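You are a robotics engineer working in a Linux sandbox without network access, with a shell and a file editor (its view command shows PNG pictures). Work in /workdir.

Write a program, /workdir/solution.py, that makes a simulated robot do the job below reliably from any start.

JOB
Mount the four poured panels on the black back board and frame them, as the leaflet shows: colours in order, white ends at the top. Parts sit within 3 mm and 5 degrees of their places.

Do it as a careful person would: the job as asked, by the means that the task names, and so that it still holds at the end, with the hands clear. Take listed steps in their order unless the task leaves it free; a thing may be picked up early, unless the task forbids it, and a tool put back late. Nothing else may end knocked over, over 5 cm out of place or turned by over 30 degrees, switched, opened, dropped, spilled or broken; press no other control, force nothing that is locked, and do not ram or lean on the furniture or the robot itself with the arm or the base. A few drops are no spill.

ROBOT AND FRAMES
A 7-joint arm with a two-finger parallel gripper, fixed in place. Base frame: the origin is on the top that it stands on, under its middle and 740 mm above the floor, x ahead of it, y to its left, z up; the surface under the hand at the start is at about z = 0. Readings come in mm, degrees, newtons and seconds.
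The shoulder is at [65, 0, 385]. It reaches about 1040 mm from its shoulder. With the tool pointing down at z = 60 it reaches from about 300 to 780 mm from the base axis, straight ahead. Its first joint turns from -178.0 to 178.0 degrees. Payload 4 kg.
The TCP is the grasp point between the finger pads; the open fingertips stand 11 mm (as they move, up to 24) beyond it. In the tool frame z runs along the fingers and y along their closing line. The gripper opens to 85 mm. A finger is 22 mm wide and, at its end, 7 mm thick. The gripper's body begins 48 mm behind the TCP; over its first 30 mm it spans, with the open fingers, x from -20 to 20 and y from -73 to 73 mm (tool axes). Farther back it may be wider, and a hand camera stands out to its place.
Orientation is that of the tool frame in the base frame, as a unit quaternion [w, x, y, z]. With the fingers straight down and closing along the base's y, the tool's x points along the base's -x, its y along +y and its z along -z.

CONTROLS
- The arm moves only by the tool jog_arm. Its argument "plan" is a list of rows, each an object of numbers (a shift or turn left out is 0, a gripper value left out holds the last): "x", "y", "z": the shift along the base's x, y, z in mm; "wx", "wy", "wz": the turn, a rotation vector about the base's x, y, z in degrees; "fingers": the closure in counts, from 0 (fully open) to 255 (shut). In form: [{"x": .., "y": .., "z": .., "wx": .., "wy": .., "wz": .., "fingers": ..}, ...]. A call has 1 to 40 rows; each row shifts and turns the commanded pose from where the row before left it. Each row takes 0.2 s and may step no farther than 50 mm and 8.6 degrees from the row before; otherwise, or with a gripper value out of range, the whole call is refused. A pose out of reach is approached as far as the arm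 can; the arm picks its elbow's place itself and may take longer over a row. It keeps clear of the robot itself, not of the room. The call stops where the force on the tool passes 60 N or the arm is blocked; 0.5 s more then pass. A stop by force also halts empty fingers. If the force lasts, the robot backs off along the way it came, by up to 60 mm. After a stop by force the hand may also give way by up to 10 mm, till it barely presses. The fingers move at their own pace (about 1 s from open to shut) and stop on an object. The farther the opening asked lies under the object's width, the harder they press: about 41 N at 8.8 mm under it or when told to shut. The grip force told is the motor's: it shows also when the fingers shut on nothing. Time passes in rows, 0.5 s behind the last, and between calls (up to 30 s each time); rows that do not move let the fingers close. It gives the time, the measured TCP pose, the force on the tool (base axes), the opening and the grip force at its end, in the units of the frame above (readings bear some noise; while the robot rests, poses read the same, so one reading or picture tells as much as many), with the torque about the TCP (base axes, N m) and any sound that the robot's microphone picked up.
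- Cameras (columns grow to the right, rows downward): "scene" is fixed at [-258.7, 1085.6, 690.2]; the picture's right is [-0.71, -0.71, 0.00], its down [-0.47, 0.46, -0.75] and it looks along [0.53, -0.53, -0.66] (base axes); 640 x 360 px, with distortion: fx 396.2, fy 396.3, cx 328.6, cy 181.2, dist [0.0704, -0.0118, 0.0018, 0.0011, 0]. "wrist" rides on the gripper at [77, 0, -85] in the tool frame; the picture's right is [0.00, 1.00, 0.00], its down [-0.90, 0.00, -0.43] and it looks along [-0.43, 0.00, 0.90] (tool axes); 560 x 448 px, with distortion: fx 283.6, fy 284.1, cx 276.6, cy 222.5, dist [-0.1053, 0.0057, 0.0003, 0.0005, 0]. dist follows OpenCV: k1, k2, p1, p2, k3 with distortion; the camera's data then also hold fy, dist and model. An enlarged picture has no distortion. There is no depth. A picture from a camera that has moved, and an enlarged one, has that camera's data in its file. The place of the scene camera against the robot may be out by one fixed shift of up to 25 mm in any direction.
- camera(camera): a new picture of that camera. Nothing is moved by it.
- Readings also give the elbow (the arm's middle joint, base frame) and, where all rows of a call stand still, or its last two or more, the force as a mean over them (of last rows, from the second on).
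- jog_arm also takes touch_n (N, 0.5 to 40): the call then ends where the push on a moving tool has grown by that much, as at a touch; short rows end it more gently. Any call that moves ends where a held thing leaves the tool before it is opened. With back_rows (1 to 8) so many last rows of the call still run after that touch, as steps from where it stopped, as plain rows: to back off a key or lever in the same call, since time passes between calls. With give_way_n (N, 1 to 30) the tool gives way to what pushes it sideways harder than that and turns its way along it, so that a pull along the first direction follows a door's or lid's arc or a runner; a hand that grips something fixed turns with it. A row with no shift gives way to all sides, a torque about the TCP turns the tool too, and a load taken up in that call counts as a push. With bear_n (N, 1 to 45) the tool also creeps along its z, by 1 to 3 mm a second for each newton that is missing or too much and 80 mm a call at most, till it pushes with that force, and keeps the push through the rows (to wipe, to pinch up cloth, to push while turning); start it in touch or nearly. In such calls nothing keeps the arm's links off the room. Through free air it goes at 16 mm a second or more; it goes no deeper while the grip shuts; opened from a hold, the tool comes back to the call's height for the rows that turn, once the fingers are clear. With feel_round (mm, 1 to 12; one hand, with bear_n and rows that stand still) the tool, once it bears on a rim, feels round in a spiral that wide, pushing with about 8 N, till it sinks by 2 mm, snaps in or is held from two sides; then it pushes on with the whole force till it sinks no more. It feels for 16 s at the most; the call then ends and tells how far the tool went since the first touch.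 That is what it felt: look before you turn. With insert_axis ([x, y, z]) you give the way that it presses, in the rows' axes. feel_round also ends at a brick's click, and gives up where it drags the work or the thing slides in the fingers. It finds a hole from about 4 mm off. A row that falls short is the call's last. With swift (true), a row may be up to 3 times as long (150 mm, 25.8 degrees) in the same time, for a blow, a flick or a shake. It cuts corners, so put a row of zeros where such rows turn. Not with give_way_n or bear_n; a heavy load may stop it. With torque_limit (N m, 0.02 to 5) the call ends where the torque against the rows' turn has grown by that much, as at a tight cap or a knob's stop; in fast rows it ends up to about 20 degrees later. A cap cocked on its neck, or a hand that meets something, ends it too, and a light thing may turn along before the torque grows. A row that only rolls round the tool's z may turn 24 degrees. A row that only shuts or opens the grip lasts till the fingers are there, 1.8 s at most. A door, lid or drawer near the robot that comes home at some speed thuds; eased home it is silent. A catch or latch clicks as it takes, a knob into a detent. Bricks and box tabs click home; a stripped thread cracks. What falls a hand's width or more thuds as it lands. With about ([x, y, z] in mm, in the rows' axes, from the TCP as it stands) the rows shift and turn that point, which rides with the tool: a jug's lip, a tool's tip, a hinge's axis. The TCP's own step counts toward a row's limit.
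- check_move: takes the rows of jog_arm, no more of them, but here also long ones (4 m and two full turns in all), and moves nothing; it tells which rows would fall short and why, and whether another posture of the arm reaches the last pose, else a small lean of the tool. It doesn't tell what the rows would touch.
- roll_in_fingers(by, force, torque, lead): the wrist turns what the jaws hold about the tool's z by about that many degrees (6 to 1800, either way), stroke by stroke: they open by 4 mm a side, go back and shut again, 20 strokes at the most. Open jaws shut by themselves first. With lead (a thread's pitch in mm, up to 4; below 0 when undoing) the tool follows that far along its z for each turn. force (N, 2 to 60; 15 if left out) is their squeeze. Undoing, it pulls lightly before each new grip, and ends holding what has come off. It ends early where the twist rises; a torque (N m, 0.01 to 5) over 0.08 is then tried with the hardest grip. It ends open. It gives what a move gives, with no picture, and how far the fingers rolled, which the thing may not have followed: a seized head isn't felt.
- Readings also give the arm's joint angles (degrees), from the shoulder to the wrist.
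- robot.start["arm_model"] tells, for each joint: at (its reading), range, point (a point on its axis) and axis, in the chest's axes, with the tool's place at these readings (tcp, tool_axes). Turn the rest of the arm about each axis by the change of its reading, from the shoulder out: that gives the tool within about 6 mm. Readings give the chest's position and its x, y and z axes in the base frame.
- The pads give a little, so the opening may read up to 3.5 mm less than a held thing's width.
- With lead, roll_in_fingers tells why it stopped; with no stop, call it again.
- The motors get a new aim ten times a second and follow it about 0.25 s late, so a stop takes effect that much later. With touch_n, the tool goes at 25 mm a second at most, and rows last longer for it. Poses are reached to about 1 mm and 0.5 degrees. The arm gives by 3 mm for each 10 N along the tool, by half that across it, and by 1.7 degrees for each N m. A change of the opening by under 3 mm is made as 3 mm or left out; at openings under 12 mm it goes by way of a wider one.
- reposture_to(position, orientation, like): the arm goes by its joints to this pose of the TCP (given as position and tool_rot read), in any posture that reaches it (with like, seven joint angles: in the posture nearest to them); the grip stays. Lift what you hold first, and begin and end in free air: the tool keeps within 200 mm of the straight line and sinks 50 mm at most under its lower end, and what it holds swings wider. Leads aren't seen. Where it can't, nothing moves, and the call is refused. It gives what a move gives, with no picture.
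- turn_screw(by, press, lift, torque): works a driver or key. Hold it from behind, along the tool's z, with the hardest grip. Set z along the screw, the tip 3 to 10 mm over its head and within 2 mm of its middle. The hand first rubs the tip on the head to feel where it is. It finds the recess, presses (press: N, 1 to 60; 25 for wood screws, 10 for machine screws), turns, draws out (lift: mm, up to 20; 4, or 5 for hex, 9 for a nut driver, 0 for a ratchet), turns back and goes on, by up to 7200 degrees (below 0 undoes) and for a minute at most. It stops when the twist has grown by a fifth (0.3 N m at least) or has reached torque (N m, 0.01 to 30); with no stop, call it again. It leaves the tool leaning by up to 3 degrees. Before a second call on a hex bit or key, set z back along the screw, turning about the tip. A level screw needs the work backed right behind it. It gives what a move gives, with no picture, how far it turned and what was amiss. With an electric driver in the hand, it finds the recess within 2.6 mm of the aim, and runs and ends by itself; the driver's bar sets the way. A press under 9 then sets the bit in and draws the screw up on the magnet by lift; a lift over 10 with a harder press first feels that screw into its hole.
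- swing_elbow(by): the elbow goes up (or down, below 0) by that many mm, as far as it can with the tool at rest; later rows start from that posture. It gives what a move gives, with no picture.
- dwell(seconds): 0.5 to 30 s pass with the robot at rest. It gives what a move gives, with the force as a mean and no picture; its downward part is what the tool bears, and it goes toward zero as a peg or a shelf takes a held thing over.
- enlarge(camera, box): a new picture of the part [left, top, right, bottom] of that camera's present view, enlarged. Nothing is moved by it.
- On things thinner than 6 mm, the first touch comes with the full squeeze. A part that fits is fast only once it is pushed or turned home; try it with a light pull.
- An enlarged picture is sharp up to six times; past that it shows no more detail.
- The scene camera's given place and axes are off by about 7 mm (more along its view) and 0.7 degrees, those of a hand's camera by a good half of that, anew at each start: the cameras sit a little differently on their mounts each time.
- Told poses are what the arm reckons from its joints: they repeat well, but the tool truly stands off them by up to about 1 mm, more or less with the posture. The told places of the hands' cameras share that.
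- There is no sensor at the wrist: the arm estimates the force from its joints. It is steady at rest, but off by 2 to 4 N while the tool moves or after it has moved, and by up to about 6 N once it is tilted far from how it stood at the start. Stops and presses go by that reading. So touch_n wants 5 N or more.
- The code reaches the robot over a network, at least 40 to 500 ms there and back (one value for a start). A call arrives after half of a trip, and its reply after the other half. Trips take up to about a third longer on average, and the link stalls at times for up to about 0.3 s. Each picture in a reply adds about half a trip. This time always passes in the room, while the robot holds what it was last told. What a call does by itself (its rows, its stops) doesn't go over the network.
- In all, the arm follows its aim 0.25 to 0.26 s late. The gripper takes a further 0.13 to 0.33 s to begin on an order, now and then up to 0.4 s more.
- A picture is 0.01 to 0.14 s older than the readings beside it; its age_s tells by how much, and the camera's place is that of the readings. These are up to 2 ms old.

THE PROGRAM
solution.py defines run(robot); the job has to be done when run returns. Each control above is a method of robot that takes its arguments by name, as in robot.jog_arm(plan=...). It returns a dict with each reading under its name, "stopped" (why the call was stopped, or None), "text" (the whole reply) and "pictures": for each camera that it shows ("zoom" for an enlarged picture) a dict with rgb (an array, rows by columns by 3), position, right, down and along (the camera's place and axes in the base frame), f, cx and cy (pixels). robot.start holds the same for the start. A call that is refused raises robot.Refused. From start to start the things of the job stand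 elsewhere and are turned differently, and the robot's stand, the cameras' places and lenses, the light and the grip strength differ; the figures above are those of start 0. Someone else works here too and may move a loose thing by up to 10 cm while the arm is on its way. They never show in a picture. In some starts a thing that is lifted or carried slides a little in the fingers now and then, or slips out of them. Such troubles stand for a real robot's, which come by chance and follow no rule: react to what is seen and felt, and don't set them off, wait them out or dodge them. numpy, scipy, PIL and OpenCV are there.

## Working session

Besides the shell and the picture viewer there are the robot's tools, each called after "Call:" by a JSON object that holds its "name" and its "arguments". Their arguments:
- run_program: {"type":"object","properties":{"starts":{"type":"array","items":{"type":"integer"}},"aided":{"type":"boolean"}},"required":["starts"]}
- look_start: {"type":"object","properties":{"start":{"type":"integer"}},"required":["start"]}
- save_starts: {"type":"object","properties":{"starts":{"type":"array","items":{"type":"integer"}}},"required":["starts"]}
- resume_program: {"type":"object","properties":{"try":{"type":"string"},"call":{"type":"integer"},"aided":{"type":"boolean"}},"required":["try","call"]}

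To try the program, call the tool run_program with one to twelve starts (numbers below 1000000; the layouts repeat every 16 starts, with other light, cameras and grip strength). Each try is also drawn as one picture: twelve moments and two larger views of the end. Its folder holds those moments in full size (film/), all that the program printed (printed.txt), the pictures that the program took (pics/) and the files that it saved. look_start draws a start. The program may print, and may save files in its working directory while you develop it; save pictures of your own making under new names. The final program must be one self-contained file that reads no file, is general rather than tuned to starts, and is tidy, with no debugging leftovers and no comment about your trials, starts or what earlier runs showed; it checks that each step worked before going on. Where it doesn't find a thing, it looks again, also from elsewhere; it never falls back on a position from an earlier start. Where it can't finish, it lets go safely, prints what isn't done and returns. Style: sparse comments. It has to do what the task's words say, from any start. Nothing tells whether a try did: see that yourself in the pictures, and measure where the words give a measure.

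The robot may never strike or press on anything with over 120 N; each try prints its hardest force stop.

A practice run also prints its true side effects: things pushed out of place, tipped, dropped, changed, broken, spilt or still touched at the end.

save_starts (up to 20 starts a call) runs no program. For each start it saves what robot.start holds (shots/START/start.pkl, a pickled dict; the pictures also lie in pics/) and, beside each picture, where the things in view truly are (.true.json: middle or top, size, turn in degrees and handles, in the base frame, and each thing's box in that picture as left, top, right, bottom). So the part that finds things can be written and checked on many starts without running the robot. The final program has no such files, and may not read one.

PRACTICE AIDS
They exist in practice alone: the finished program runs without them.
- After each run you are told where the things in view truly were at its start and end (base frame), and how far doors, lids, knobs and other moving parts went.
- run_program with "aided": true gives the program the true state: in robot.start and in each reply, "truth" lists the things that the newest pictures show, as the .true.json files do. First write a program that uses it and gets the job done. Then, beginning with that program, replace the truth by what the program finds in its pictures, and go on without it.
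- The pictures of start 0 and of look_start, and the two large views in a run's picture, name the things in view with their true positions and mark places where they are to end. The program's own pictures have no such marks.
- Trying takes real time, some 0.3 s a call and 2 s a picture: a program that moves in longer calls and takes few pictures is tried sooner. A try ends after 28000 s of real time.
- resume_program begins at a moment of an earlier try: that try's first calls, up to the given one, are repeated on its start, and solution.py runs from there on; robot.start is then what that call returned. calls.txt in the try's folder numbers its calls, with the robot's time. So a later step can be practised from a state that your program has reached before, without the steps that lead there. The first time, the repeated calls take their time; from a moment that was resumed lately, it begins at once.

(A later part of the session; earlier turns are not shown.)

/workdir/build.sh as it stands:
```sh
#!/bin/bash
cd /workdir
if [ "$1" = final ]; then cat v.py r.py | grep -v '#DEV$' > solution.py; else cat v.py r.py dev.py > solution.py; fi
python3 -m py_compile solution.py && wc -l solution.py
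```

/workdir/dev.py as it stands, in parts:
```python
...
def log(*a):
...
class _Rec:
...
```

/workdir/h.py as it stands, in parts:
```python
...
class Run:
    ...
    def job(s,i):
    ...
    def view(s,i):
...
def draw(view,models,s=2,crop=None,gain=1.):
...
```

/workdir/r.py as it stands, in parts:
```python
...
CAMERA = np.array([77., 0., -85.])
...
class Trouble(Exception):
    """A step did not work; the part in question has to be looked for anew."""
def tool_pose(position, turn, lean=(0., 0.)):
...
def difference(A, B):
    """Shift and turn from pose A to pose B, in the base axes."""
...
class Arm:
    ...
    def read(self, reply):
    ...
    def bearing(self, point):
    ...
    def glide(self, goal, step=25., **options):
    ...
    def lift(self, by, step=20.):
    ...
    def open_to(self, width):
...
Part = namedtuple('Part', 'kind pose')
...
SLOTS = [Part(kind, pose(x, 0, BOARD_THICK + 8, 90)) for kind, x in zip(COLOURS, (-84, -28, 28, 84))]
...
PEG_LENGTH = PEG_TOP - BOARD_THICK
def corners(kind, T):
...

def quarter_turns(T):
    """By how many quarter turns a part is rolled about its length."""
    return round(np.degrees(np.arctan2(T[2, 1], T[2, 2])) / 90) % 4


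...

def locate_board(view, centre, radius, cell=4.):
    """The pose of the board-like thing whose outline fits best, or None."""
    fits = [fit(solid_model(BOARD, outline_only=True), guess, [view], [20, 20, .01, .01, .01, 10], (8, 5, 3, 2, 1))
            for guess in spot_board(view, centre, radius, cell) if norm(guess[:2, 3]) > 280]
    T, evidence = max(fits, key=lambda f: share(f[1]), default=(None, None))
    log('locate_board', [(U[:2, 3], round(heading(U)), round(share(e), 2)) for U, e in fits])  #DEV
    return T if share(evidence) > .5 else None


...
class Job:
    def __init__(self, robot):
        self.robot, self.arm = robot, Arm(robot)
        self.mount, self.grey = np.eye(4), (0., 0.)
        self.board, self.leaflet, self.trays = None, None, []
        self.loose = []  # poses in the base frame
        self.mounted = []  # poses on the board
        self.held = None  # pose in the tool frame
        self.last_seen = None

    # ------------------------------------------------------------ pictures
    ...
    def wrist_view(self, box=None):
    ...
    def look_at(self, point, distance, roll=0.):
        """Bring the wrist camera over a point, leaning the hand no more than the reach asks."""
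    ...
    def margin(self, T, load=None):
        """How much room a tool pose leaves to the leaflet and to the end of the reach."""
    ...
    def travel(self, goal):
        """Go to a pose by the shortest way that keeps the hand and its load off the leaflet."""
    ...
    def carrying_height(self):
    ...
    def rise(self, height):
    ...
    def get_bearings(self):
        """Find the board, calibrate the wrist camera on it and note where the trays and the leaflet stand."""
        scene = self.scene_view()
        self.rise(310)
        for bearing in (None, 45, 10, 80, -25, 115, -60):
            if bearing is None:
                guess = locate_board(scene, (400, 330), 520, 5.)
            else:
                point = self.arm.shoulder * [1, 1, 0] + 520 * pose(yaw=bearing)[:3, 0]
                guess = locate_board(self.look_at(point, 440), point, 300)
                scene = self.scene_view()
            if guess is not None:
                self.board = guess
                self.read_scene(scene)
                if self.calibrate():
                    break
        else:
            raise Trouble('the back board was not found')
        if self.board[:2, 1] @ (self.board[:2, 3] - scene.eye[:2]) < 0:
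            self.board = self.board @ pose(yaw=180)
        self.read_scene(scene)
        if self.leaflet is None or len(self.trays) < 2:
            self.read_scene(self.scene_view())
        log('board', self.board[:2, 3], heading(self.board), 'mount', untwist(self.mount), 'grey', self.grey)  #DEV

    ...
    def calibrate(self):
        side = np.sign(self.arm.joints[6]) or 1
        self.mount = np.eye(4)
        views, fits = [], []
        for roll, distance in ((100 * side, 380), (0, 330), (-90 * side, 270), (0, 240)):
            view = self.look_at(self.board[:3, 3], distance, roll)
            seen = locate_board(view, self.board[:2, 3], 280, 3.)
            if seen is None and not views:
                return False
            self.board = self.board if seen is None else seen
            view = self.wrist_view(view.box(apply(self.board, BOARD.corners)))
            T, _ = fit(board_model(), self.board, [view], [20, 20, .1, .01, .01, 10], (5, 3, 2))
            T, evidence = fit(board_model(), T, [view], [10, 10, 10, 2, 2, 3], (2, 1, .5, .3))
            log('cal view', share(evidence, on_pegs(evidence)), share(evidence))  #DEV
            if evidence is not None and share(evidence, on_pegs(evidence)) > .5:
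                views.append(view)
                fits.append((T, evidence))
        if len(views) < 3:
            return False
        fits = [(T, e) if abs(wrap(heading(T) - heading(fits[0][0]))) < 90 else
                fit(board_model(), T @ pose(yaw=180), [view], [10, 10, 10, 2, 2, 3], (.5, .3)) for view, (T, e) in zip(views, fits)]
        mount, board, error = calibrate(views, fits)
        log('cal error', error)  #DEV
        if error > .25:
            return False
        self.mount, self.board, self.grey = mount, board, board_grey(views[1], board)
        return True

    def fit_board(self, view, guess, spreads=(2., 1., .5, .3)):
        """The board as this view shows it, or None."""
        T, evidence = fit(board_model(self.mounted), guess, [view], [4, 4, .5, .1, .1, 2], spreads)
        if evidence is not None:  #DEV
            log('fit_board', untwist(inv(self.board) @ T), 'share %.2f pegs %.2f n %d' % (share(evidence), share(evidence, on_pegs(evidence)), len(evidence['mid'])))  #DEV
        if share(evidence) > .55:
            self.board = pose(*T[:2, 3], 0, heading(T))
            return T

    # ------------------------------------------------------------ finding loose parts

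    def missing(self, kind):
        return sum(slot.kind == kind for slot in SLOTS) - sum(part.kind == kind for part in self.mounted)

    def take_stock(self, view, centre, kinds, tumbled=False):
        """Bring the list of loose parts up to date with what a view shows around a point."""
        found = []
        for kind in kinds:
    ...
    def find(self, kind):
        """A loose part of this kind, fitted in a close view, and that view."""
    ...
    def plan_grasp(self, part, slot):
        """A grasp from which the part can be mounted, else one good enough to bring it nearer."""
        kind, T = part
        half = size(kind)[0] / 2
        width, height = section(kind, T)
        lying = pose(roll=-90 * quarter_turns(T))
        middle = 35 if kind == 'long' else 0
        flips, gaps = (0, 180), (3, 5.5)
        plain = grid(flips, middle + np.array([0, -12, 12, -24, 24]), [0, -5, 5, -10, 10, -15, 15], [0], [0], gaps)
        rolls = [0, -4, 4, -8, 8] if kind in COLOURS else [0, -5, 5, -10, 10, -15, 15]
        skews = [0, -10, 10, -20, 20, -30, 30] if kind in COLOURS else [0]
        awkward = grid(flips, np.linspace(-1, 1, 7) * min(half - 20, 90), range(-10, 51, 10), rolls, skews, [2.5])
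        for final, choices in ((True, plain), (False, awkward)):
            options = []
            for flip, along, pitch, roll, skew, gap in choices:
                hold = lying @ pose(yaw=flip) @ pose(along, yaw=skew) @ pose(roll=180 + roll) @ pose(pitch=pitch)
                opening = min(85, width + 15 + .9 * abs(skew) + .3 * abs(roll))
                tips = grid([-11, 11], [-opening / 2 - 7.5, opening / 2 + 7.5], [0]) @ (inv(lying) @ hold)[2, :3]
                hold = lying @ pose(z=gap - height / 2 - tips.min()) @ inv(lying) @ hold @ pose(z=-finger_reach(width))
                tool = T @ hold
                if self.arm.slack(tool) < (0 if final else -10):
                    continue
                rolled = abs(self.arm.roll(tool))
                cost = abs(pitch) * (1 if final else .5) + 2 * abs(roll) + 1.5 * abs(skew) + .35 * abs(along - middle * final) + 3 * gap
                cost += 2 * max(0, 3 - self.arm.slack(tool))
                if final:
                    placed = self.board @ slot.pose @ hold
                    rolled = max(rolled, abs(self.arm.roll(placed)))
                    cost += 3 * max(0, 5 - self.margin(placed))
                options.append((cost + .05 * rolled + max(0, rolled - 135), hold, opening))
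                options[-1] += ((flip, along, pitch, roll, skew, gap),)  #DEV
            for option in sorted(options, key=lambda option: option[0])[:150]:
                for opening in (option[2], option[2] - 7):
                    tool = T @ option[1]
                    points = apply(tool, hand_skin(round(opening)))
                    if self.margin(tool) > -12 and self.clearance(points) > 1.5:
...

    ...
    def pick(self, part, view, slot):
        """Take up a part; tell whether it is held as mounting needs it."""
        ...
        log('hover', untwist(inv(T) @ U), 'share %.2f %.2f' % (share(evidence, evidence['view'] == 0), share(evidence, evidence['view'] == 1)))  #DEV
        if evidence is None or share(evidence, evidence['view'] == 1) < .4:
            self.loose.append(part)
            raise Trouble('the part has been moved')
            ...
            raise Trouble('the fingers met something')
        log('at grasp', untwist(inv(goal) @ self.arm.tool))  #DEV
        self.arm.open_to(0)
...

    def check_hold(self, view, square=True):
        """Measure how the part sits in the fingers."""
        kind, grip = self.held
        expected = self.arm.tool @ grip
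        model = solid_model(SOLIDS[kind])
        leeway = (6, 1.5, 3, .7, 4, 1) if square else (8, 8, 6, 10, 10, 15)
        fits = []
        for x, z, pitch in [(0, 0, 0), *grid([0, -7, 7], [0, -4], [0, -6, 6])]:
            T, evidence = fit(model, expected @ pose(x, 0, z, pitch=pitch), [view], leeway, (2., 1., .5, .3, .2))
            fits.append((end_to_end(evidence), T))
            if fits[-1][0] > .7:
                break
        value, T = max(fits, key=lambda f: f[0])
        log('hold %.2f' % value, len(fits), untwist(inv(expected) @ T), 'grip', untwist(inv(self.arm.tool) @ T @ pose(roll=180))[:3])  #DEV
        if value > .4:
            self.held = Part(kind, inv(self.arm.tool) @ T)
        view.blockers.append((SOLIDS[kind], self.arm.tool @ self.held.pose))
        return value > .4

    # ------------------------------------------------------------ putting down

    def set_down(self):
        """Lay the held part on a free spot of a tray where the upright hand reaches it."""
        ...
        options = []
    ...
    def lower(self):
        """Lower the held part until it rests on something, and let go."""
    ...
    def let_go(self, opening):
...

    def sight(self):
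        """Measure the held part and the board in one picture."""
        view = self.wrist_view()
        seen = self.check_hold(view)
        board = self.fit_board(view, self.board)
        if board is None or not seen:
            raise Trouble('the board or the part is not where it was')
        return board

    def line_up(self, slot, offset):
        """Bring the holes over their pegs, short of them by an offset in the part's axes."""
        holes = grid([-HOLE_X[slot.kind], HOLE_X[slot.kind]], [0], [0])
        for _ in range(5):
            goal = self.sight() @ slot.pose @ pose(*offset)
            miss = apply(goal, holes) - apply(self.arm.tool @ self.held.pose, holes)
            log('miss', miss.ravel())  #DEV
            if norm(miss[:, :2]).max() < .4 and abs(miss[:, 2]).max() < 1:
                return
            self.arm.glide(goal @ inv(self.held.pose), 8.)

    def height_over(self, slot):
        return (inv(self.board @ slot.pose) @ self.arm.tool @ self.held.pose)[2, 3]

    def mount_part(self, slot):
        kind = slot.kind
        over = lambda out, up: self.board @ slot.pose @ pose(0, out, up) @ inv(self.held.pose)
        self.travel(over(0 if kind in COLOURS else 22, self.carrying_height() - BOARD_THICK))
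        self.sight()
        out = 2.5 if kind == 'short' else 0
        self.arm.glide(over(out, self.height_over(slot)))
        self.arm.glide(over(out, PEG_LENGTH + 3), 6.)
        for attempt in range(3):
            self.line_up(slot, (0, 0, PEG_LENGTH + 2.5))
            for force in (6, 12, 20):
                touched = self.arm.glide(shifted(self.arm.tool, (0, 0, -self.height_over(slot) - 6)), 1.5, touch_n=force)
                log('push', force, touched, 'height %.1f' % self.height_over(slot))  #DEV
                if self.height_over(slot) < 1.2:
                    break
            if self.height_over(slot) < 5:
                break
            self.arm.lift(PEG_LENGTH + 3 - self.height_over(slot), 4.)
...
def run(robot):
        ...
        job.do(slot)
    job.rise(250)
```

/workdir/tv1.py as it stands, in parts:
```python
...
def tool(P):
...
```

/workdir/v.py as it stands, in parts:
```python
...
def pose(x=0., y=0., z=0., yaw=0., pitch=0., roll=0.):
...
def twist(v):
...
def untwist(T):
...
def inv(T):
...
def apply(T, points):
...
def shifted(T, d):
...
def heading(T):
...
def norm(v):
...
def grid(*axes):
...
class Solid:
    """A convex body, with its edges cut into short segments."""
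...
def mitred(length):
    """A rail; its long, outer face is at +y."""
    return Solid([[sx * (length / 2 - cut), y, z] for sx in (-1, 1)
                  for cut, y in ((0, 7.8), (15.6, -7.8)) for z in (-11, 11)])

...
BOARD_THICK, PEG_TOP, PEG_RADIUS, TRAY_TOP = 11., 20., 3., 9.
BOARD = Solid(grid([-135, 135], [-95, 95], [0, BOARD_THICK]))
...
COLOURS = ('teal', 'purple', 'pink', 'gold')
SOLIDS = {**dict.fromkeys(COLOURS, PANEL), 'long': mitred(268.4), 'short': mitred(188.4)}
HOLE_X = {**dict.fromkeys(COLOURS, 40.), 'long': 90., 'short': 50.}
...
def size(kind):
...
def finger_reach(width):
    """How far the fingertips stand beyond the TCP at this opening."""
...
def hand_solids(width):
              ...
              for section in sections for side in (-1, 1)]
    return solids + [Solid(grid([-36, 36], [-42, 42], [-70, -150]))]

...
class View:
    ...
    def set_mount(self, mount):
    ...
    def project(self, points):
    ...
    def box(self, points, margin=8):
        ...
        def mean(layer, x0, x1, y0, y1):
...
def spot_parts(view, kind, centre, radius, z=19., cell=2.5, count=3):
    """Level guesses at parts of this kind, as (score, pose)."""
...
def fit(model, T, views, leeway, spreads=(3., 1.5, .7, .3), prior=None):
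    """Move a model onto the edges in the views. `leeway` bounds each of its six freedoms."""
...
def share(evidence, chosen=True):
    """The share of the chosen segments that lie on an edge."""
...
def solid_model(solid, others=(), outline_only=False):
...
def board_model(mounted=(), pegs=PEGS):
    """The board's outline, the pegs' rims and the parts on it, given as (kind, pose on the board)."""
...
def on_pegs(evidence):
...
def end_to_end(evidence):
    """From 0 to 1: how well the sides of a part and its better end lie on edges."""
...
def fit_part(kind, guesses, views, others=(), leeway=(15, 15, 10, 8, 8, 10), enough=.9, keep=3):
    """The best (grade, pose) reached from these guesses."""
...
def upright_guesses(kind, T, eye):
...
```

View /workdir/t1.png

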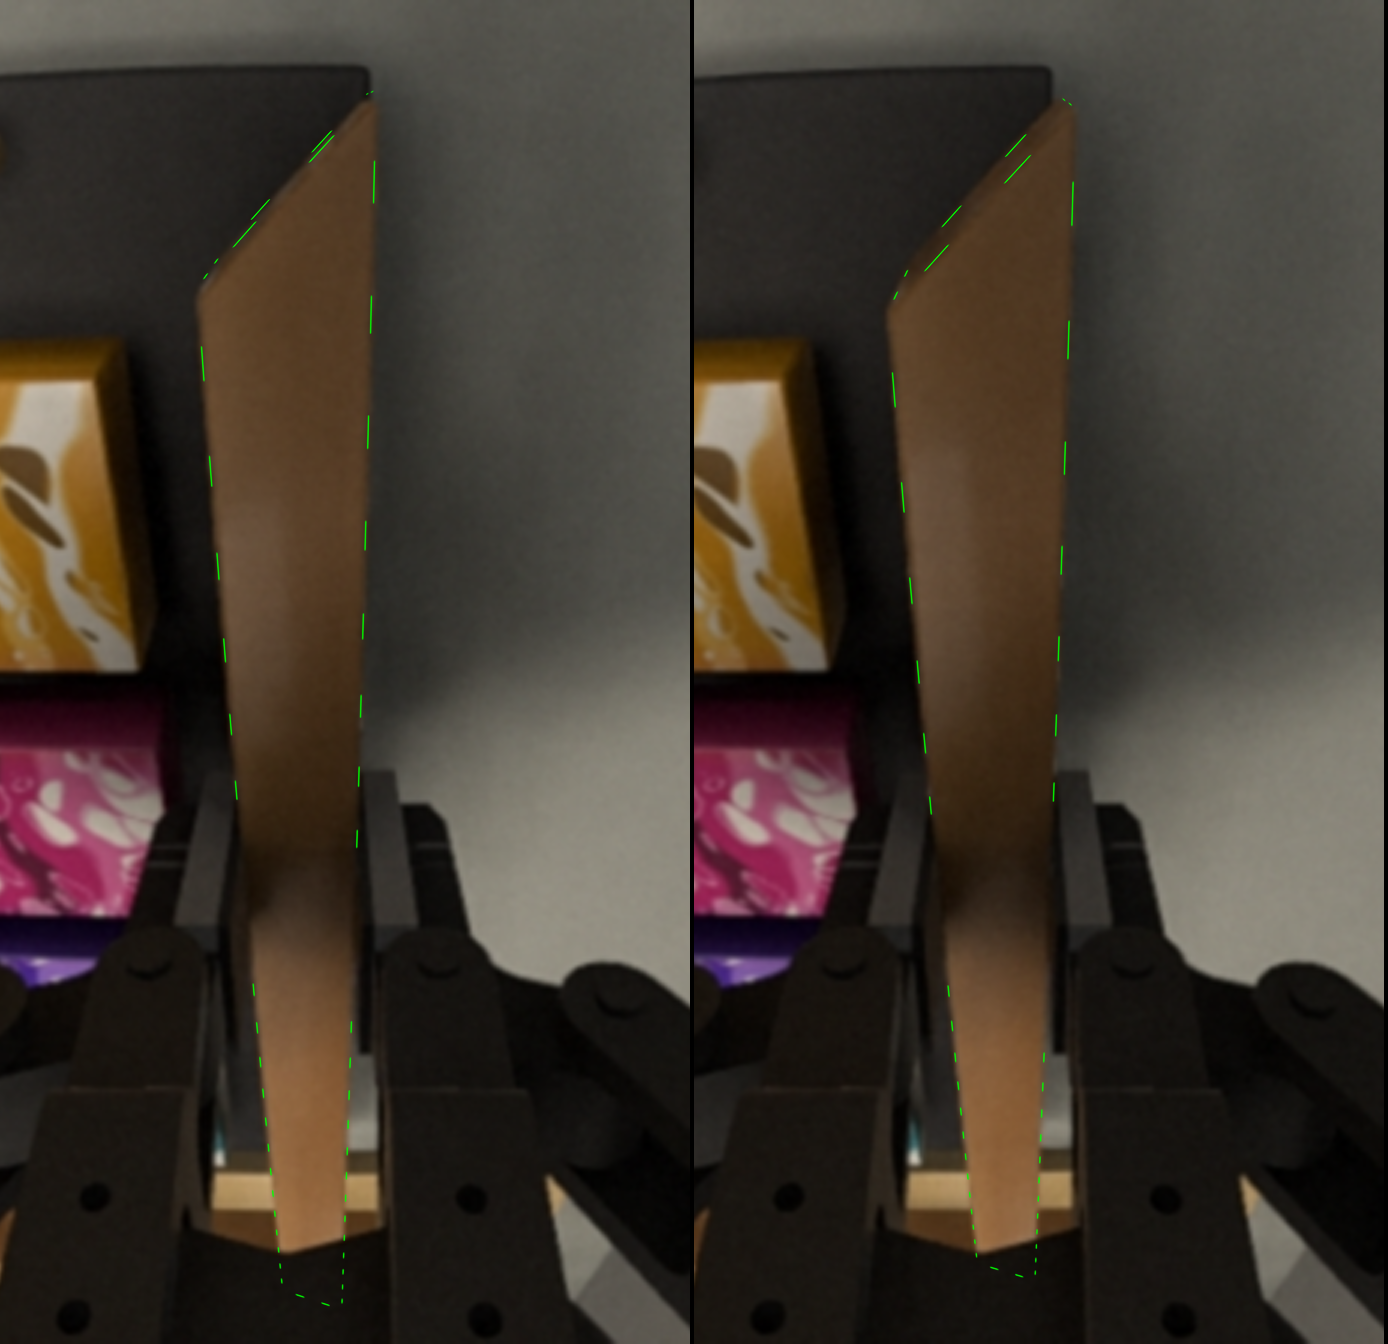

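```bash
cd /workdir; cat > e6.py <<'E'

def run(robot):
    global _LOG
    _LOG = open('log.txt', 'w'); rec = _Rec(robot)
    rec.start = dict(robot.start, arm_model={'point': [[60, 0, -128], [65, 0, 0]]})
    j = Job(rec); j.mount = twist(np.array([3.69, -1.21, -6.44, .23, -.09, .27])); j.board = pose(496, 121.3, 0, 134.07); j.mounted = list(SLOTS)
    log('board', j.board[:2, 3], heading(j.board), 'mount', untwist(j.mount), 'grey', (.05, .06))
    j.arm.open_to(85)
    for p, t in (((120, 80, 33), 0), ((-120, 80, 33), 0), ((-100, -60, 30), 0), ((120, -80, 33), 0)):
        q = apply(j.board, p); T = tool_pose(q, j.arm.bearing(q)); T[:3, 3] = q - T[:3, :3] @ [77, 0, 55]
        j.travel(T); v = j.wrist_view(); u = v.project(q)
        j.wrist_view([int(u[0] - 56), int(u[1] - 45), int(u[0] + 56), int(u[1] + 45)])
    pickle.dump(rec.calls, open('rec.pkl', 'wb'))
E
cat v.py r.py dev.py e6.py > solution.py
```

```text
(no output)
```

Call:
{"name": "resume_program", "arguments": {"try": "009_start2", "call": 248}}

```text
start 2: the program ran to its end; ended at 343 s after 13 calls; force stops 0; side effects: none; picture: runs/010_start2/film.png
truly, at the start (base frame, mm): black back board middle [495.0, 123.0, 10.0], turned 134.0 degrees; long oak rail middle [802.0, -83.0, 20.0], turned -136.0 degrees; long oak rail middle [684.0, -48.0, 20.0], turned -135.0 degrees; short oak rail middle [723.0, -86.0, 20.0], turned 45.0 degrees; short oak rail middle [646.0, -10.0, 20.0], turned -135.0 degrees; teal poured panel middle [187.0, 373.0, 17.0], turned 165.0 degrees; purple poured panel middle [455.0, 356.0, 17.0], turned -64.0 degrees; pink poured panel middle [324.0, 477.0, 17.0], turned -32.0 degrees; gold poured panel middle [310.0, 262.0, 17.0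], turned 59.0 degrees; panel board middle [300.0, 336.0, 5.0], turned 135.0 degrees; rail board middle [704.0, -67.0, 5.0], turned 135.0 degrees; picture leaflet middle [356.0, -171.0, 133.0], turned 139.0 degrees
truly, at the end (base frame, mm): black back board middle [496.0, 121.0, 10.0], turned 134.0 degrees; long oak rail middle [558.0, 182.0, 22.0], turned 134.0 degrees; long oak rail middle [434.0, 61.0, 22.0], turned -46.0 degrees; short oak rail middle [407.0, 213.0, 22.0], turned -136.0 degrees; short oak rail middle [585.0, 31.0, 22.0], turned 44.0 degrees; teal poured panel middle [554.0, 61.0, 19.0], turned 134.0 degrees; purple poured panel middle [515.0, 101.0, 19.0], turned 134.0 degrees; pink poured panel middle [476.0, 141.0, 19.0], turned 134.0 degrees; gold poured panel middle [437.0, 181.0, 19.0], turned 134.0 degrees; panel board middle [300.0, 336.0, 5.0], turned 135.0 degrees; orange canvas peg middle [460.0, 332.0, -267.0], turned 135.0 degrees; picture leaflet middle [356.0, -171.0, 133.0], turned 139.0 degrees; orange canvas peg middle [422.0, 370.0, -267.0], turned 135.0 degrees; canvas board middle [311.0, 297.0, -275.0], turned 135.0 degrees; orange canvas peg middle [384.0, 408.0, -267.0], turned 135.0 degrees; rail board middle [704.0, -67.0, 5.0], turned 135.0 degrees
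```

```bash
cd /workdir; cat > t.py <<'E'
from h import *
R=Run('010_start2')
R.calls[0][2]['arm_model']={'point': [[60, 0, -128], [65, 0, 0]]}
ims=[]
for i,c in enumerate(R.calls):
    if c[0]=='enlarge':
        j=R.job(i); j.mounted=list(SLOTS); v0=R.view(i-1); B=j.fit_board(v0,j.board); v=R.view(i)
        ims.append(draw(v,[(SOLIDS[k],B@p) for k,p in SLOTS],1,gain=1.5)); print(v.extent)
cv2.imwrite('t1.png',np.vstack([np.hstack(ims[:2]),np.hstack(ims[2:])])[...,::-1])
E
python3 t.py
```

```text
fit_board [-0.55 -0.22  0.1   0.   -0.    0.06] share 0.79 pegs 0.00 n 61
[560 445]
fit_board [-0.   -0.27  0.26 -0.    0.    0.04] share 0.83 pegs 0.00 n 114
[560 445]
fit_board [-0.08 -0.37  0.7  -0.03  0.04  0.17] share 0.89 pegs 0.00 n 215
[560 445]
fit_board [-0.21 -0.75  0.6  -0.01  0.01  0.2 ] share 0.84 pegs 0.00 n 170
[560 445]
```

View /workdir/t1.png

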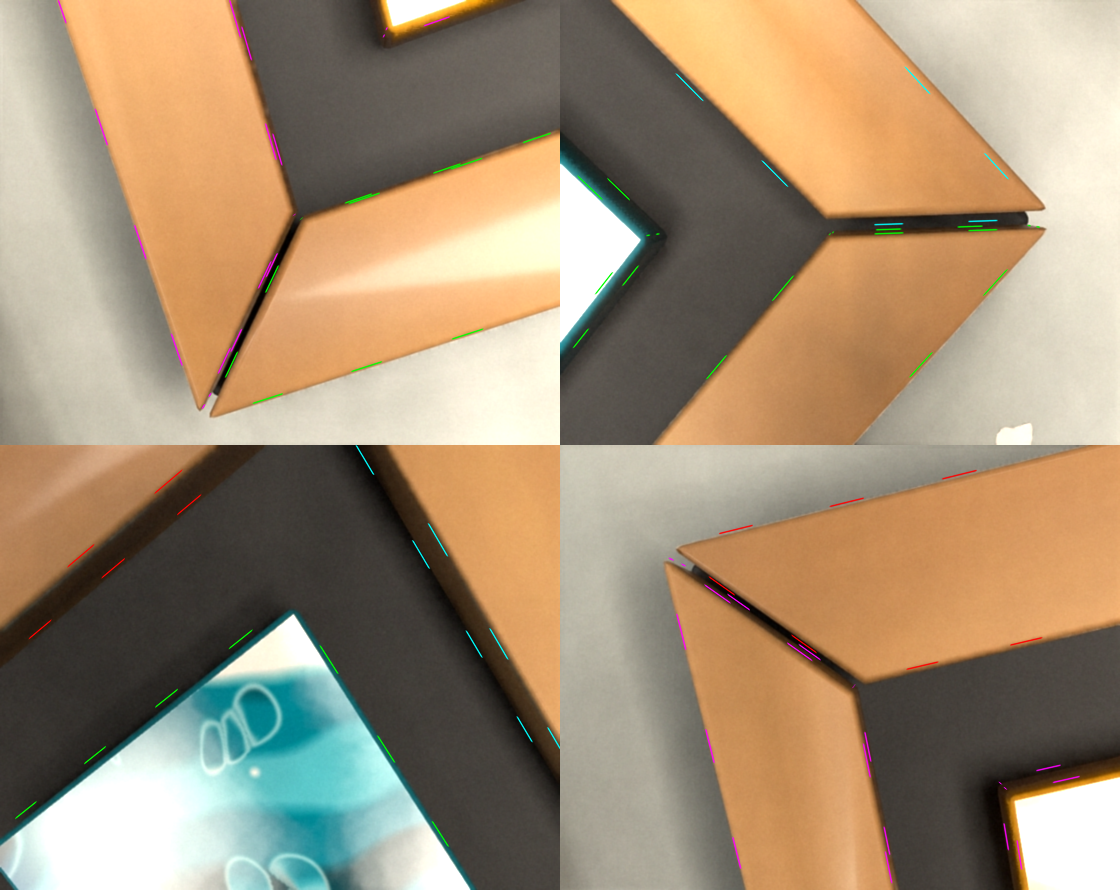

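```bash
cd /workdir
python3 - <<'E'
s=open('/workdir/v.py').read()
s=s.replace("for cut, y in ((0, 7.8), (15.6, -7.8)) for z in (-11, 11)])","for cut, y in ((0, 7.9), (15.8, -7.9)) for z in (-11, 11)])")
s=s.replace("mitred(268.4)","mitred(267.8)").replace("mitred(188.4)","mitred(187.8)")
s=s.replace("    return solids + [Solid(grid([-36, 36], [-42, 42], [-70, -150]))]","    return solids + [Solid(grid([-20, 20], [-25, 25], [-50, -70])), Solid(grid([-36, 36], [-42, 42], [-70, -150]))]")
open('/workdir/v.py','w').write(s)
E
./build.sh
cat > t.py <<'E'
from h import *
R=Run('009_start2')
lines=R.log.split('\n'); kind=None
for n,l in enumerate(lines):
    if l.startswith('====='): kind=l.split()[1]
    if l.startswith('grasp'):
        flip,along,pitch,roll,skew,gap=eval(re.search(r'\(.*?\)',l)[0]); w,hh=size(kind)[1:]
        hold=pose(yaw=flip)@pose(along)@pose(roll=180)@pose(pitch=pitch); hold=pose(z=gap-hh/2+11*abs(np.sin(np.radians(pitch))))@hold@pose(z=-finger_reach(w)); print(kind,pitch)
    if l.startswith('hold') and kind in('gold','teal','long','short'):
        i=int(re.search(r'#(\d+)',lines[n-1])[1]); j=R.job(i); v=R.view(i); T0=j.arm.tool@inv(hold)
        T,e=fit(solid_model(SOLIDS[kind]),T0,[v],(6,1.5,3,.5,4,1),(2.,1.,.5,.3,.2))
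        U,f=fit(solid_model(SOLIDS[kind]),T0,[v],(6,1.5,.1,.1,.05,1),(2.,1.,.5,.3,.2))
        print('  ',i,'%.2f'%end_to_end(e),untwist(inv(T0)@T),'%.2f'%end_to_end(f),untwist(inv(T0)@U))
E
python3 t.py
```

```text
1272 solution.py
teal 0.0
   29 0.84 [ 0.47 -0.26  0.39  0.1   0.2   0.06] 0.83 [ 0.57 -0.28  0.08  0.01 -0.    0.05]
   31 0.84 [ 0.85 -0.53 -0.59 -0.08  1.26 -0.11] 0.87 [ 0.94 -0.52 -0.03  0.    0.03 -0.11]
   34 0.95 [ 0.92 -0.52  0.11 -0.07  0.58 -0.09] 0.94 [ 0.99 -0.52  0.03 -0.    0.02 -0.08]
   36 0.94 [ 0.65 -0.31  0.21 -0.06  0.53 -0.09] 0.93 [ 0.71 -0.31  0.04 -0.    0.01 -0.08]
   38 0.94 [ 0.91 -0.31  0.42 -0.07  0.64 -0.11] 0.92 [ 1.01 -0.32  0.06 -0.01  0.02 -0.09]
purple 0.0
pink 0.0
gold 0.0
   103 0.64 [ 0.13  0.65 -0.38  0.03  1.84 -0.14] 0.65 [ 0.27  0.74 -0.03  0.01  0.01 -0.07]
   105 0.88 [-0.07 -0.21  0.9   0.06  0.88 -0.07] 0.83 [ 0.06 -0.22  0.11 -0.    0.02 -0.06]
   108 0.93 [-0.28  0.1   1.09  0.08  0.17  0.02] 0.89 [-0.17  0.06  0.12 -0.    0.01  0.01]
   110 0.93 [-0.16 -0.32  1.09  0.08  0.37 -0.04] 0.88 [-0.06 -0.34  0.12 -0.    0.01 -0.02]
   112 0.93 [ 0.18 -0.01  1.15  0.08  0.2   0.  ] 0.89 [ 0.29 -0.04  0.13 -0.    0.01  0.01]
   114 0.92 [-0.33 -0.19  1.17  0.07  0.26 -0.02] 0.88 [-0.22 -0.2   0.13 -0.    0.01 -0.  ]
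   116 0.92 [-0.18 -0.25  1.21  0.06  0.25  0.  ] 0.88 [-0.07 -0.27  0.13 -0.    0.01  0.01]
long 0.0
   134 0.78 [-0.53  1.    0.56 -0.02  0.7  -0.14] 0.77 [-0.57  0.91  0.01 -0.    0.01 -0.13]
   136 0.85 [ 0.64  0.62  2.04 -0.02  0.85 -0.09] 0.75 [ 0.69  0.46  0.02 -0.    0.    0.03]
   139 0.85 [ 0.5   0.68  1.83 -0.02  1.08 -0.13] 0.79 [ 0.57  0.48  0.02 -0.    0.   -0.01]
   141 0.86 [ 0.51  0.45  2.05 -0.01  0.91 -0.14] 0.80 [ 0.56  0.26  0.02 -0.    0.   -0.02]
   143 0.86 [ 0.68  0.11  1.99 -0.01  1.11 -0.11] 0.79 [ 0.78 -0.07  0.02 -0.    0.    0.03]
   145 0.86 [ 0.47  0.27  1.95 -0.01  0.98 -0.13] 0.79 [ 0.54  0.1   0.02 -0.    0.    0.  ]
long -10.0
   166 0.63 [ 0.16  1.09  1.34 -0.03 -1.1  -0.09] 0.66 [-0.31  1.03  0.   -0.   -0.   -0.15]
   168 0.72 [-1.14  0.15  1.04  0.01 -0.   -0.13] 0.74 [-0.72  0.06  0.02 -0.    0.   -0.13]
   171 0.73 [-1.91 -0.21  1.21  0.04 -0.09 -0.03] 0.72 [-1.82 -0.31  0.02  0.    0.   -0.04]
   173 0.74 [-1.83 -0.03  0.6   0.03 -0.08 -0.07] 0.73 [-1.82 -0.08  0.01  0.    0.   -0.08]
   175 0.74 [-1.91 -0.15  0.77  0.02  0.09 -0.08] 0.73 [-1.67 -0.2   0.02  0.    0.   -0.07]
   180 0.82 [-1.02  0.21  0.07 -0.06  2.21 -0.03] 0.68 [-1.29  0.2   0.    0.    0.    0.26]
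   182 0.83 [-0.82  0.12  0.23 -0.05  2.21 -0.11] 0.67 [-1.06  0.09  0.    0.    0.    0.19]
   184 0.84 [-0.93 -0.03  0.32 -0.05  2.27 -0.14] 0.67 [-1.15 -0.07  0.    0.    0.    0.17]
   186 0.84 [-1.01  0.05  0.   -0.06  2.23 -0.05] 0.69 [-1.29  0.05  0.    0.    0.    0.25]
   188 0.82 [-0.68  0.06  0.23 -0.04  2.21 -0.13] 0.69 [-0.81  0.03  0.    0.    0.    0.17]
short 0.0
   208 0.70 [-0.7   0.57  0.59 -0.01  0.54 -0.06] 0.70 [-0.63  0.51  0.01 -0.    0.   -0.04]
   210 0.79 [-0.49 -0.25  0.53  0.   -0.48 -0.13] 0.71 [-0.57 -0.31  0.    0.   -0.   -0.18]
   213 0.77 [-0.55  0.01  1.11 -0.    0.18 -0.03] 0.77 [-0.56 -0.08  0.01 -0.    0.   -0.03]
   215 0.77 [-0.32 -0.21  0.53  0.    0.18 -0.09] 0.77 [-0.31 -0.26  0.01 -0.    0.   -0.08]
short 0.0
   233 0.69 [-0.22 -0.86 -0.23  0.02  0.71 -0.01] 0.70 [-0.21 -0.88 -0.    0.    0.   -0.06]
   235 0.76 [-0.29 -0.08  0.48  0.   -0.8   0.01] 0.76 [-0.26 -0.04  0.01  0.   -0.    0.08]
   238 0.76 [-0.4   0.1   1.48  0.    0.29  0.11] 0.76 [-0.24  0.22  0.01  0.   -0.    0.09]
   240 0.77 [-0.36 -0.04  1.45  0.    0.36  0.07] 0.76 [-0.21  0.08  0.01  0.   -0.    0.04]
```

```bash
cd /workdir; python3 - <<'E'
s=open('/workdir/r.py').read()
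def rep(a,b):
    global s
    assert s.count(a)==1,(s.count(a),a)
    s=s.replace(a,b)
def block(start,end,new):
    global s
    i=s.index(start); j=s.index(end,i)
    s=s[:i]+new+s[j:]
rep("[20, 20, .01, .01, .01, 10], (8, 5, 3, 2, 1))","[20, 20, rise, .01, .01, 10], (8, 5, 3, 2, 1))")
rep("def locate_board(view, centre, radius, cell=4.):","def locate_board(view, centre, radius, cell=4., rise=.01):")
rep("    return T if share(evidence) > .5 else None","    return level(T) if share(evidence) > .5 else None")
rep("def quarter_turns(T):","def level(T):\n    return pose(*T[:2, 3], 0, heading(T))\n\n\ndef quarter_turns(T):")
rep("guess = locate_board(self.look_at(point, 440), point, 300)","guess = locate_board(self.look_at(point, 440), point, 300, rise=10)")
block("            view = self.look_at(self.board[:3, 3], distance, roll)\n            seen = locate_board","            log('cal view'","""            view = self.look_at(self.board[:3, 3], distance, roll)
            seen = locate_board(view, self.board[:2, 3], 280, 3., rise=10)
            if seen is None and not views:
                return False
            if seen is not None:
                self.board = self.same_way_up(seen)
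            view = self.wrist_view(view.box(apply(self.board, BOARD.corners), 12))
            T, evidence = max((fit(board_model(), self.board @ pose(z=z), [view], [10, 10, 10, 2, 2, 3], (5, 3, 2, 1, .5, .3))
                               for z in (0, -8, 8)), key=lambda f: share(f[1]))
""")
block("        fits = [(T, e) if abs(wrap","        mount, board, error","")
block("    def fit_board(","    # ------------------------------------------------------------ finding loose",'''    def same_way_up(self, T):
        return T if T[:2, 0] @ self.board[:2, 0] > 0 else T @ pose(yaw=180)

    def fit_board(self, view, guess=None, spreads=(2., 1., .5, .3)):
        """The board as this view shows it, or None."""
        guess = self.board if guess is None else guess
        T, evidence = fit(board_model(self.mounted), guess, [view], [4, 4, .5, .1, .1, 2], spreads)
        if evidence is not None:  #DEV
            log('fit_board', untwist(inv(self.board) @ T), 'share %.2f pegs %.2f n %d' % (share(evidence), share(evidence, on_pegs(evidence)), len(evidence['mid'])))  #DEV
        if share(evidence) < .62:
            return None
        self.board = level(T)
        return T

    def find_board_again(self):
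        for distance, roll in ((380, 0), (430, 60), (430, -60)):
            centre = self.board[:3, 3]
            view = self.look_at(centre, distance, roll)
            guesses = [self.board]
            for kind, place in self.mounted[:2]:
                for _, guess in spot_parts(view, kind, centre, 300, count=1):
                    guesses.append(level(fit_part(kind, upright_guesses(kind, guess, view.eye), [view])[1] @ inv(place)))
            seen = locate_board(view, centre, 320, 3.)
            guesses += [] if seen is None else [self.same_way_up(seen)]
            if any(self.fit_board(view, guess, (4., 2., 1., .5, .3)) is not None for guess in guesses):
                self.board_lost = False
                return
        raise Trouble('the back board was not found again')

''')
rep("        self.last_seen = None\n","        self.last_seen, self.board_lost = None, False\n")
rep("""        plain = grid(flips, middle + np.array([0, -12, 12, -24, 24]), [0, -5, 5, -10, 10, -15, 15], [0], [0], gaps)
""","""        offsets = {'long': [35, 47, 59], 'short': [0, 12, 24]}.get(kind, [0, -12, 12, -24, 24])
        plain = grid(flips, offsets, [0, -5, 5, -10, 10, -15, 15], [0], [0], gaps)
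""")
rep("        middle = 35 if kind == 'long' else 0\n","")
rep("abs(along - middle * final)","abs(along - offsets[0] * final)")
rep("""                    cost += 3 * max(0, 5 - self.margin(placed))
""","""                    cost += 3 * max(0, 5 - self.margin(placed))
                    mitre_edge_on = kind not in COLOURS and abs(abs(apply(hold, CAMERA)[0]) - half) < 13
                    cost += 15 * mitre_edge_on
""")
rep("""        if evidence is None or share(evidence, evidence['view'] == 1) < .4:
""","""        if evidence is None or min(share(evidence, evidence['view'] == i) for i in (0, 1)) < .45:
""")
rep("""        log('at grasp',""","""        if norm(difference(self.arm.tool, goal)) > 2:
            self.arm.glide(goal, 3., touch_n=8)
        log('at grasp',""")
block("    def check_hold(","    # ------------------------------------------------------------ putting down",'''    def check_hold(self, view, square=True):
        """Measure how the part sits in the fingers; a square hold keeps it flat against the pads."""
        kind, grip = self.held
        expected = self.arm.tool @ grip
        model = solid_model(SOLIDS[kind])
        spreads = (2., 1., .5, .3, .2)
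        fits = [fit(model, expected, [view], (4, 1.5, .1, .1, .1, 1), spreads)] if square else []
        for x, z, pitch in grid([0, -8, 8, -16, 16], [0, -4], [0, -5, 5, -12, 12]):
            if fits and max(end_to_end(evidence) for _, evidence in fits) > .74:
                break
            leeway = (6, 1.5, 3, .1, 4, 1) if square else (8, 8, 6, 10, 10, 15)
            fits.append(fit(model, expected @ pose(x, 0, z, pitch=pitch), [view], leeway, spreads))
        values = [end_to_end(evidence) + .06 * (i == 0) for i, (_, evidence) in enumerate(fits)]
        T = fits[np.argmax(values)][0]
        log('hold %.2f' % max(values), np.argmax(values), len(fits), untwist(inv(expected) @ T), 'grip', untwist(inv(self.arm.tool) @ T @ pose(roll=180))[:3])  #DEV
        if max(values) > .5:
            self.held = Part(kind, inv(self.arm.tool) @ T)
        view.blockers.append((SOLIDS[kind], self.arm.tool @ self.held.pose))
        return max(values) > .5

''')
block("    def sight(self):","def run(robot):",'''    def sight(self):
        """Measure the held part and the board in one picture."""
        view = self.wrist_view()
        if not self.check_hold(view):
            raise Trouble('the part has shifted in the fingers')
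        board = self.fit_board(view)
        if board is None:
            self.board_lost = True
            raise Trouble('the back board has been moved')
        return board

    def line_up(self, slot, dx, dy):
        """Bring the holes just over their pegs."""
        for _ in range(5):
            goal = self.sight() @ slot.pose @ pose(dx, dy, PEG_LENGTH + 3.5)
            miss = holes(slot.kind, goal) - holes(slot.kind, self.arm.tool @ self.held.pose)
            log('miss', miss.ravel())  #DEV
            if norm(miss[:, :2]).max() < .5 and abs(miss[:, 2]).max() < 1.3:
                return
            self.arm.glide(goal @ inv(self.held.pose), 8.)

    def height_over(self, slot):
        return (inv(self.board @ slot.pose) @ self.arm.tool @ self.held.pose)[2, 3]

    def mount_part(self, slot):
        def over(out, up):
            return self.board @ slot.pose @ pose(0, out, up) @ inv(self.held.pose)

        self.travel(over(0 if slot.kind in COLOURS else 22, self.carrying_height() - BOARD_THICK))
        self.sight()
        out = 2 if slot.kind == 'short' else 0  # past the mitres of the long rails
        self.arm.glide(over(out, self.height_over(slot)))
        self.arm.glide(over(out, PEG_LENGTH + 3.5), 5., touch_n=8)
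        for dx, dy in ((0, 0), (0, 0), (1.2, 0), (-1.2, 0), (0, 1), (0, -1), (2.3, 0), (-2.3, 0)):
            self.line_up(slot, dx, dy)
            for force in (6, 9):
                touched = self.arm.glide(shifted(self.arm.tool, (0, 0, -self.height_over(slot) - 4)), 1.5, touch_n=force)
                log('push', force, touched, 'height %.1f' % self.height_over(slot))  #DEV
                if self.height_over(slot) < 3:
                    break
            if self.height_over(slot) < 4:
                break
            self.arm.lift(PEG_LENGTH + 4.5 - self.height_over(slot), 4.)
        else:
            raise Trouble('the part does not go onto its pegs')
        self.arm.open_to(self.arm.width + 6)
        self.held = None
        self.mounted.append(slot)
        self.rise(110)

    def inspect(self, slots):
        """Look at mounted parts from two sides; those that do not sit on their pegs count as loose again."""
        middle = np.mean([slot.pose[:3, 3] for slot in slots], 0)
        views = []
        for side in (-1, 1):
            self.look_at(apply(self.board, middle * .6 + side * np.array([45, 45, 0])), 270 if len(slots) == 1 else 320, take=False)
            view = self.wrist_view()
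            seen = self.fit_board(view)
            if seen is None:
                self.board_lost = True
                raise Trouble('the back board has been moved')
            views.append((view, seen))
        for view, seen in views:
            view.set_mount(inv(view.told) @ self.board @ inv(seen) @ view.pose)
        for slot in slots:
            rest = [part for part in self.mounted if part is not slot]
            place = self.board @ slot.pose
            model = solid_model(SOLIDS[slot.kind], [(SOLIDS[kind], self.board @ T) for kind, T in rest])
            tilt = np.degrees(PEG_LENGTH / 2 / HOLE_X[slot.kind])
            fits = [fit(model, place @ pose(z=z, pitch=pitch), [view for view, _ in views], (3, 3, 3, 1, 2, 2), (1.5, 1., .5, .3))
                    for z, pitch in ((0, 0), (PEG_LENGTH / 2, tilt), (PEG_LENGTH / 2, -tilt), (PEG_LENGTH, 0))]
            T, evidence = max(fits, key=lambda f: share(f[1]) + .04 * (f is fits[0]))
            error = norm(holes(slot.kind, T) - holes(slot.kind, place)).max()
            log('inspect', slot.kind, untwist(inv(place) @ T), 'error %.1f' % error, [share(e) for _, e in fits])  #DEV
            if error > 3.5 or share(evidence) < .5:
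                self.mounted = rest
                self.loose.append(Part(slot.kind, T))

    # ------------------------------------------------------------ the whole

    def is_mounted(self, slot):
        return any(part is slot for part in self.mounted)

    def free_hand(self):
        """Put down whatever the hand still holds."""
        if self.held and self.arm.width < 8:
            self.let_go(40)
        if self.held:
            try:
                self.arm.lift(max(0, self.carrying_height() - corners(self.held.kind, self.arm.tool @ self.held.pose)[:, 2].min()), 8.)
                self.set_down()
            except Trouble:
                if self.held and self.arm.width > 8:
                    self.lower()
                elif self.held:
                    self.let_go(40)
        self.rise(110)

    def do(self, slot):
        for _ in range(7):
            try:
                self.free_hand()
                self.arm.open_to(85)
                if self.board_lost:
                    self.find_board_again()
                if not self.is_mounted(slot):
                    if not self.pick(*self.find(slot.kind), slot):
                        continue
                    self.mount_part(slot)
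                self.inspect([slot])
                if self.is_mounted(slot):
                    return
            except Trouble as trouble:
                log('TROUBLE', trouble)  #DEV
                pass


''')
rep("def level(T):","def holes(kind, T):\n    return apply(T, grid([-HOLE_X[kind], HOLE_X[kind]], [0], [-size(kind)[2] / 2]))\n\n\ndef level(T):")
rep("""            self.look_at(apply(self.board, middle * .6 + side * np.array([45, 45, 0])), 270 if len(slots) == 1 else 320, take=False)
            view = self.wrist_view()
""","""            view = self.look_at(apply(self.board, middle * .6 + side * np.array([45, 45, 0])), 270 if len(slots) == 1 else 320)
""")
rep("    job.rise(250)\n","    job.inspect(list(job.mounted))\n    job.rise(250)\n    print('mounted', len(job.mounted))\n")
open('/workdir/r.py','w').write(s)
E
./build.sh
cat > sm.sh <<'E'
#!/bin/bash
# summary of runs: sm.sh 011
for d in runs/$1_*; do echo "== $d $(grep -c '^   #' $d/log.txt) calls; pushes $(grep -c '^push' $d/log.txt); sights $(grep -c '^miss' $d/log.txt); insp $(grep '^inspect' $d/log.txt | tail -8 | sed 's/.*error \([0-9.]*\).*/\1/' | tr '\n' ' ')"; awk '/^=====/{k=$2} /^TROUBLE|^grasp False|^set_down|Error|out of reach|heard|^roll_over|^push.*height ([4-9]|1[0-9])\./{print "   " k ": " substr($0,1,'${2:-130}')}' $d/log.txt | head -${3:-14}; done
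E
chmod +x sm.sh
```

```text
1344 solution.py
```

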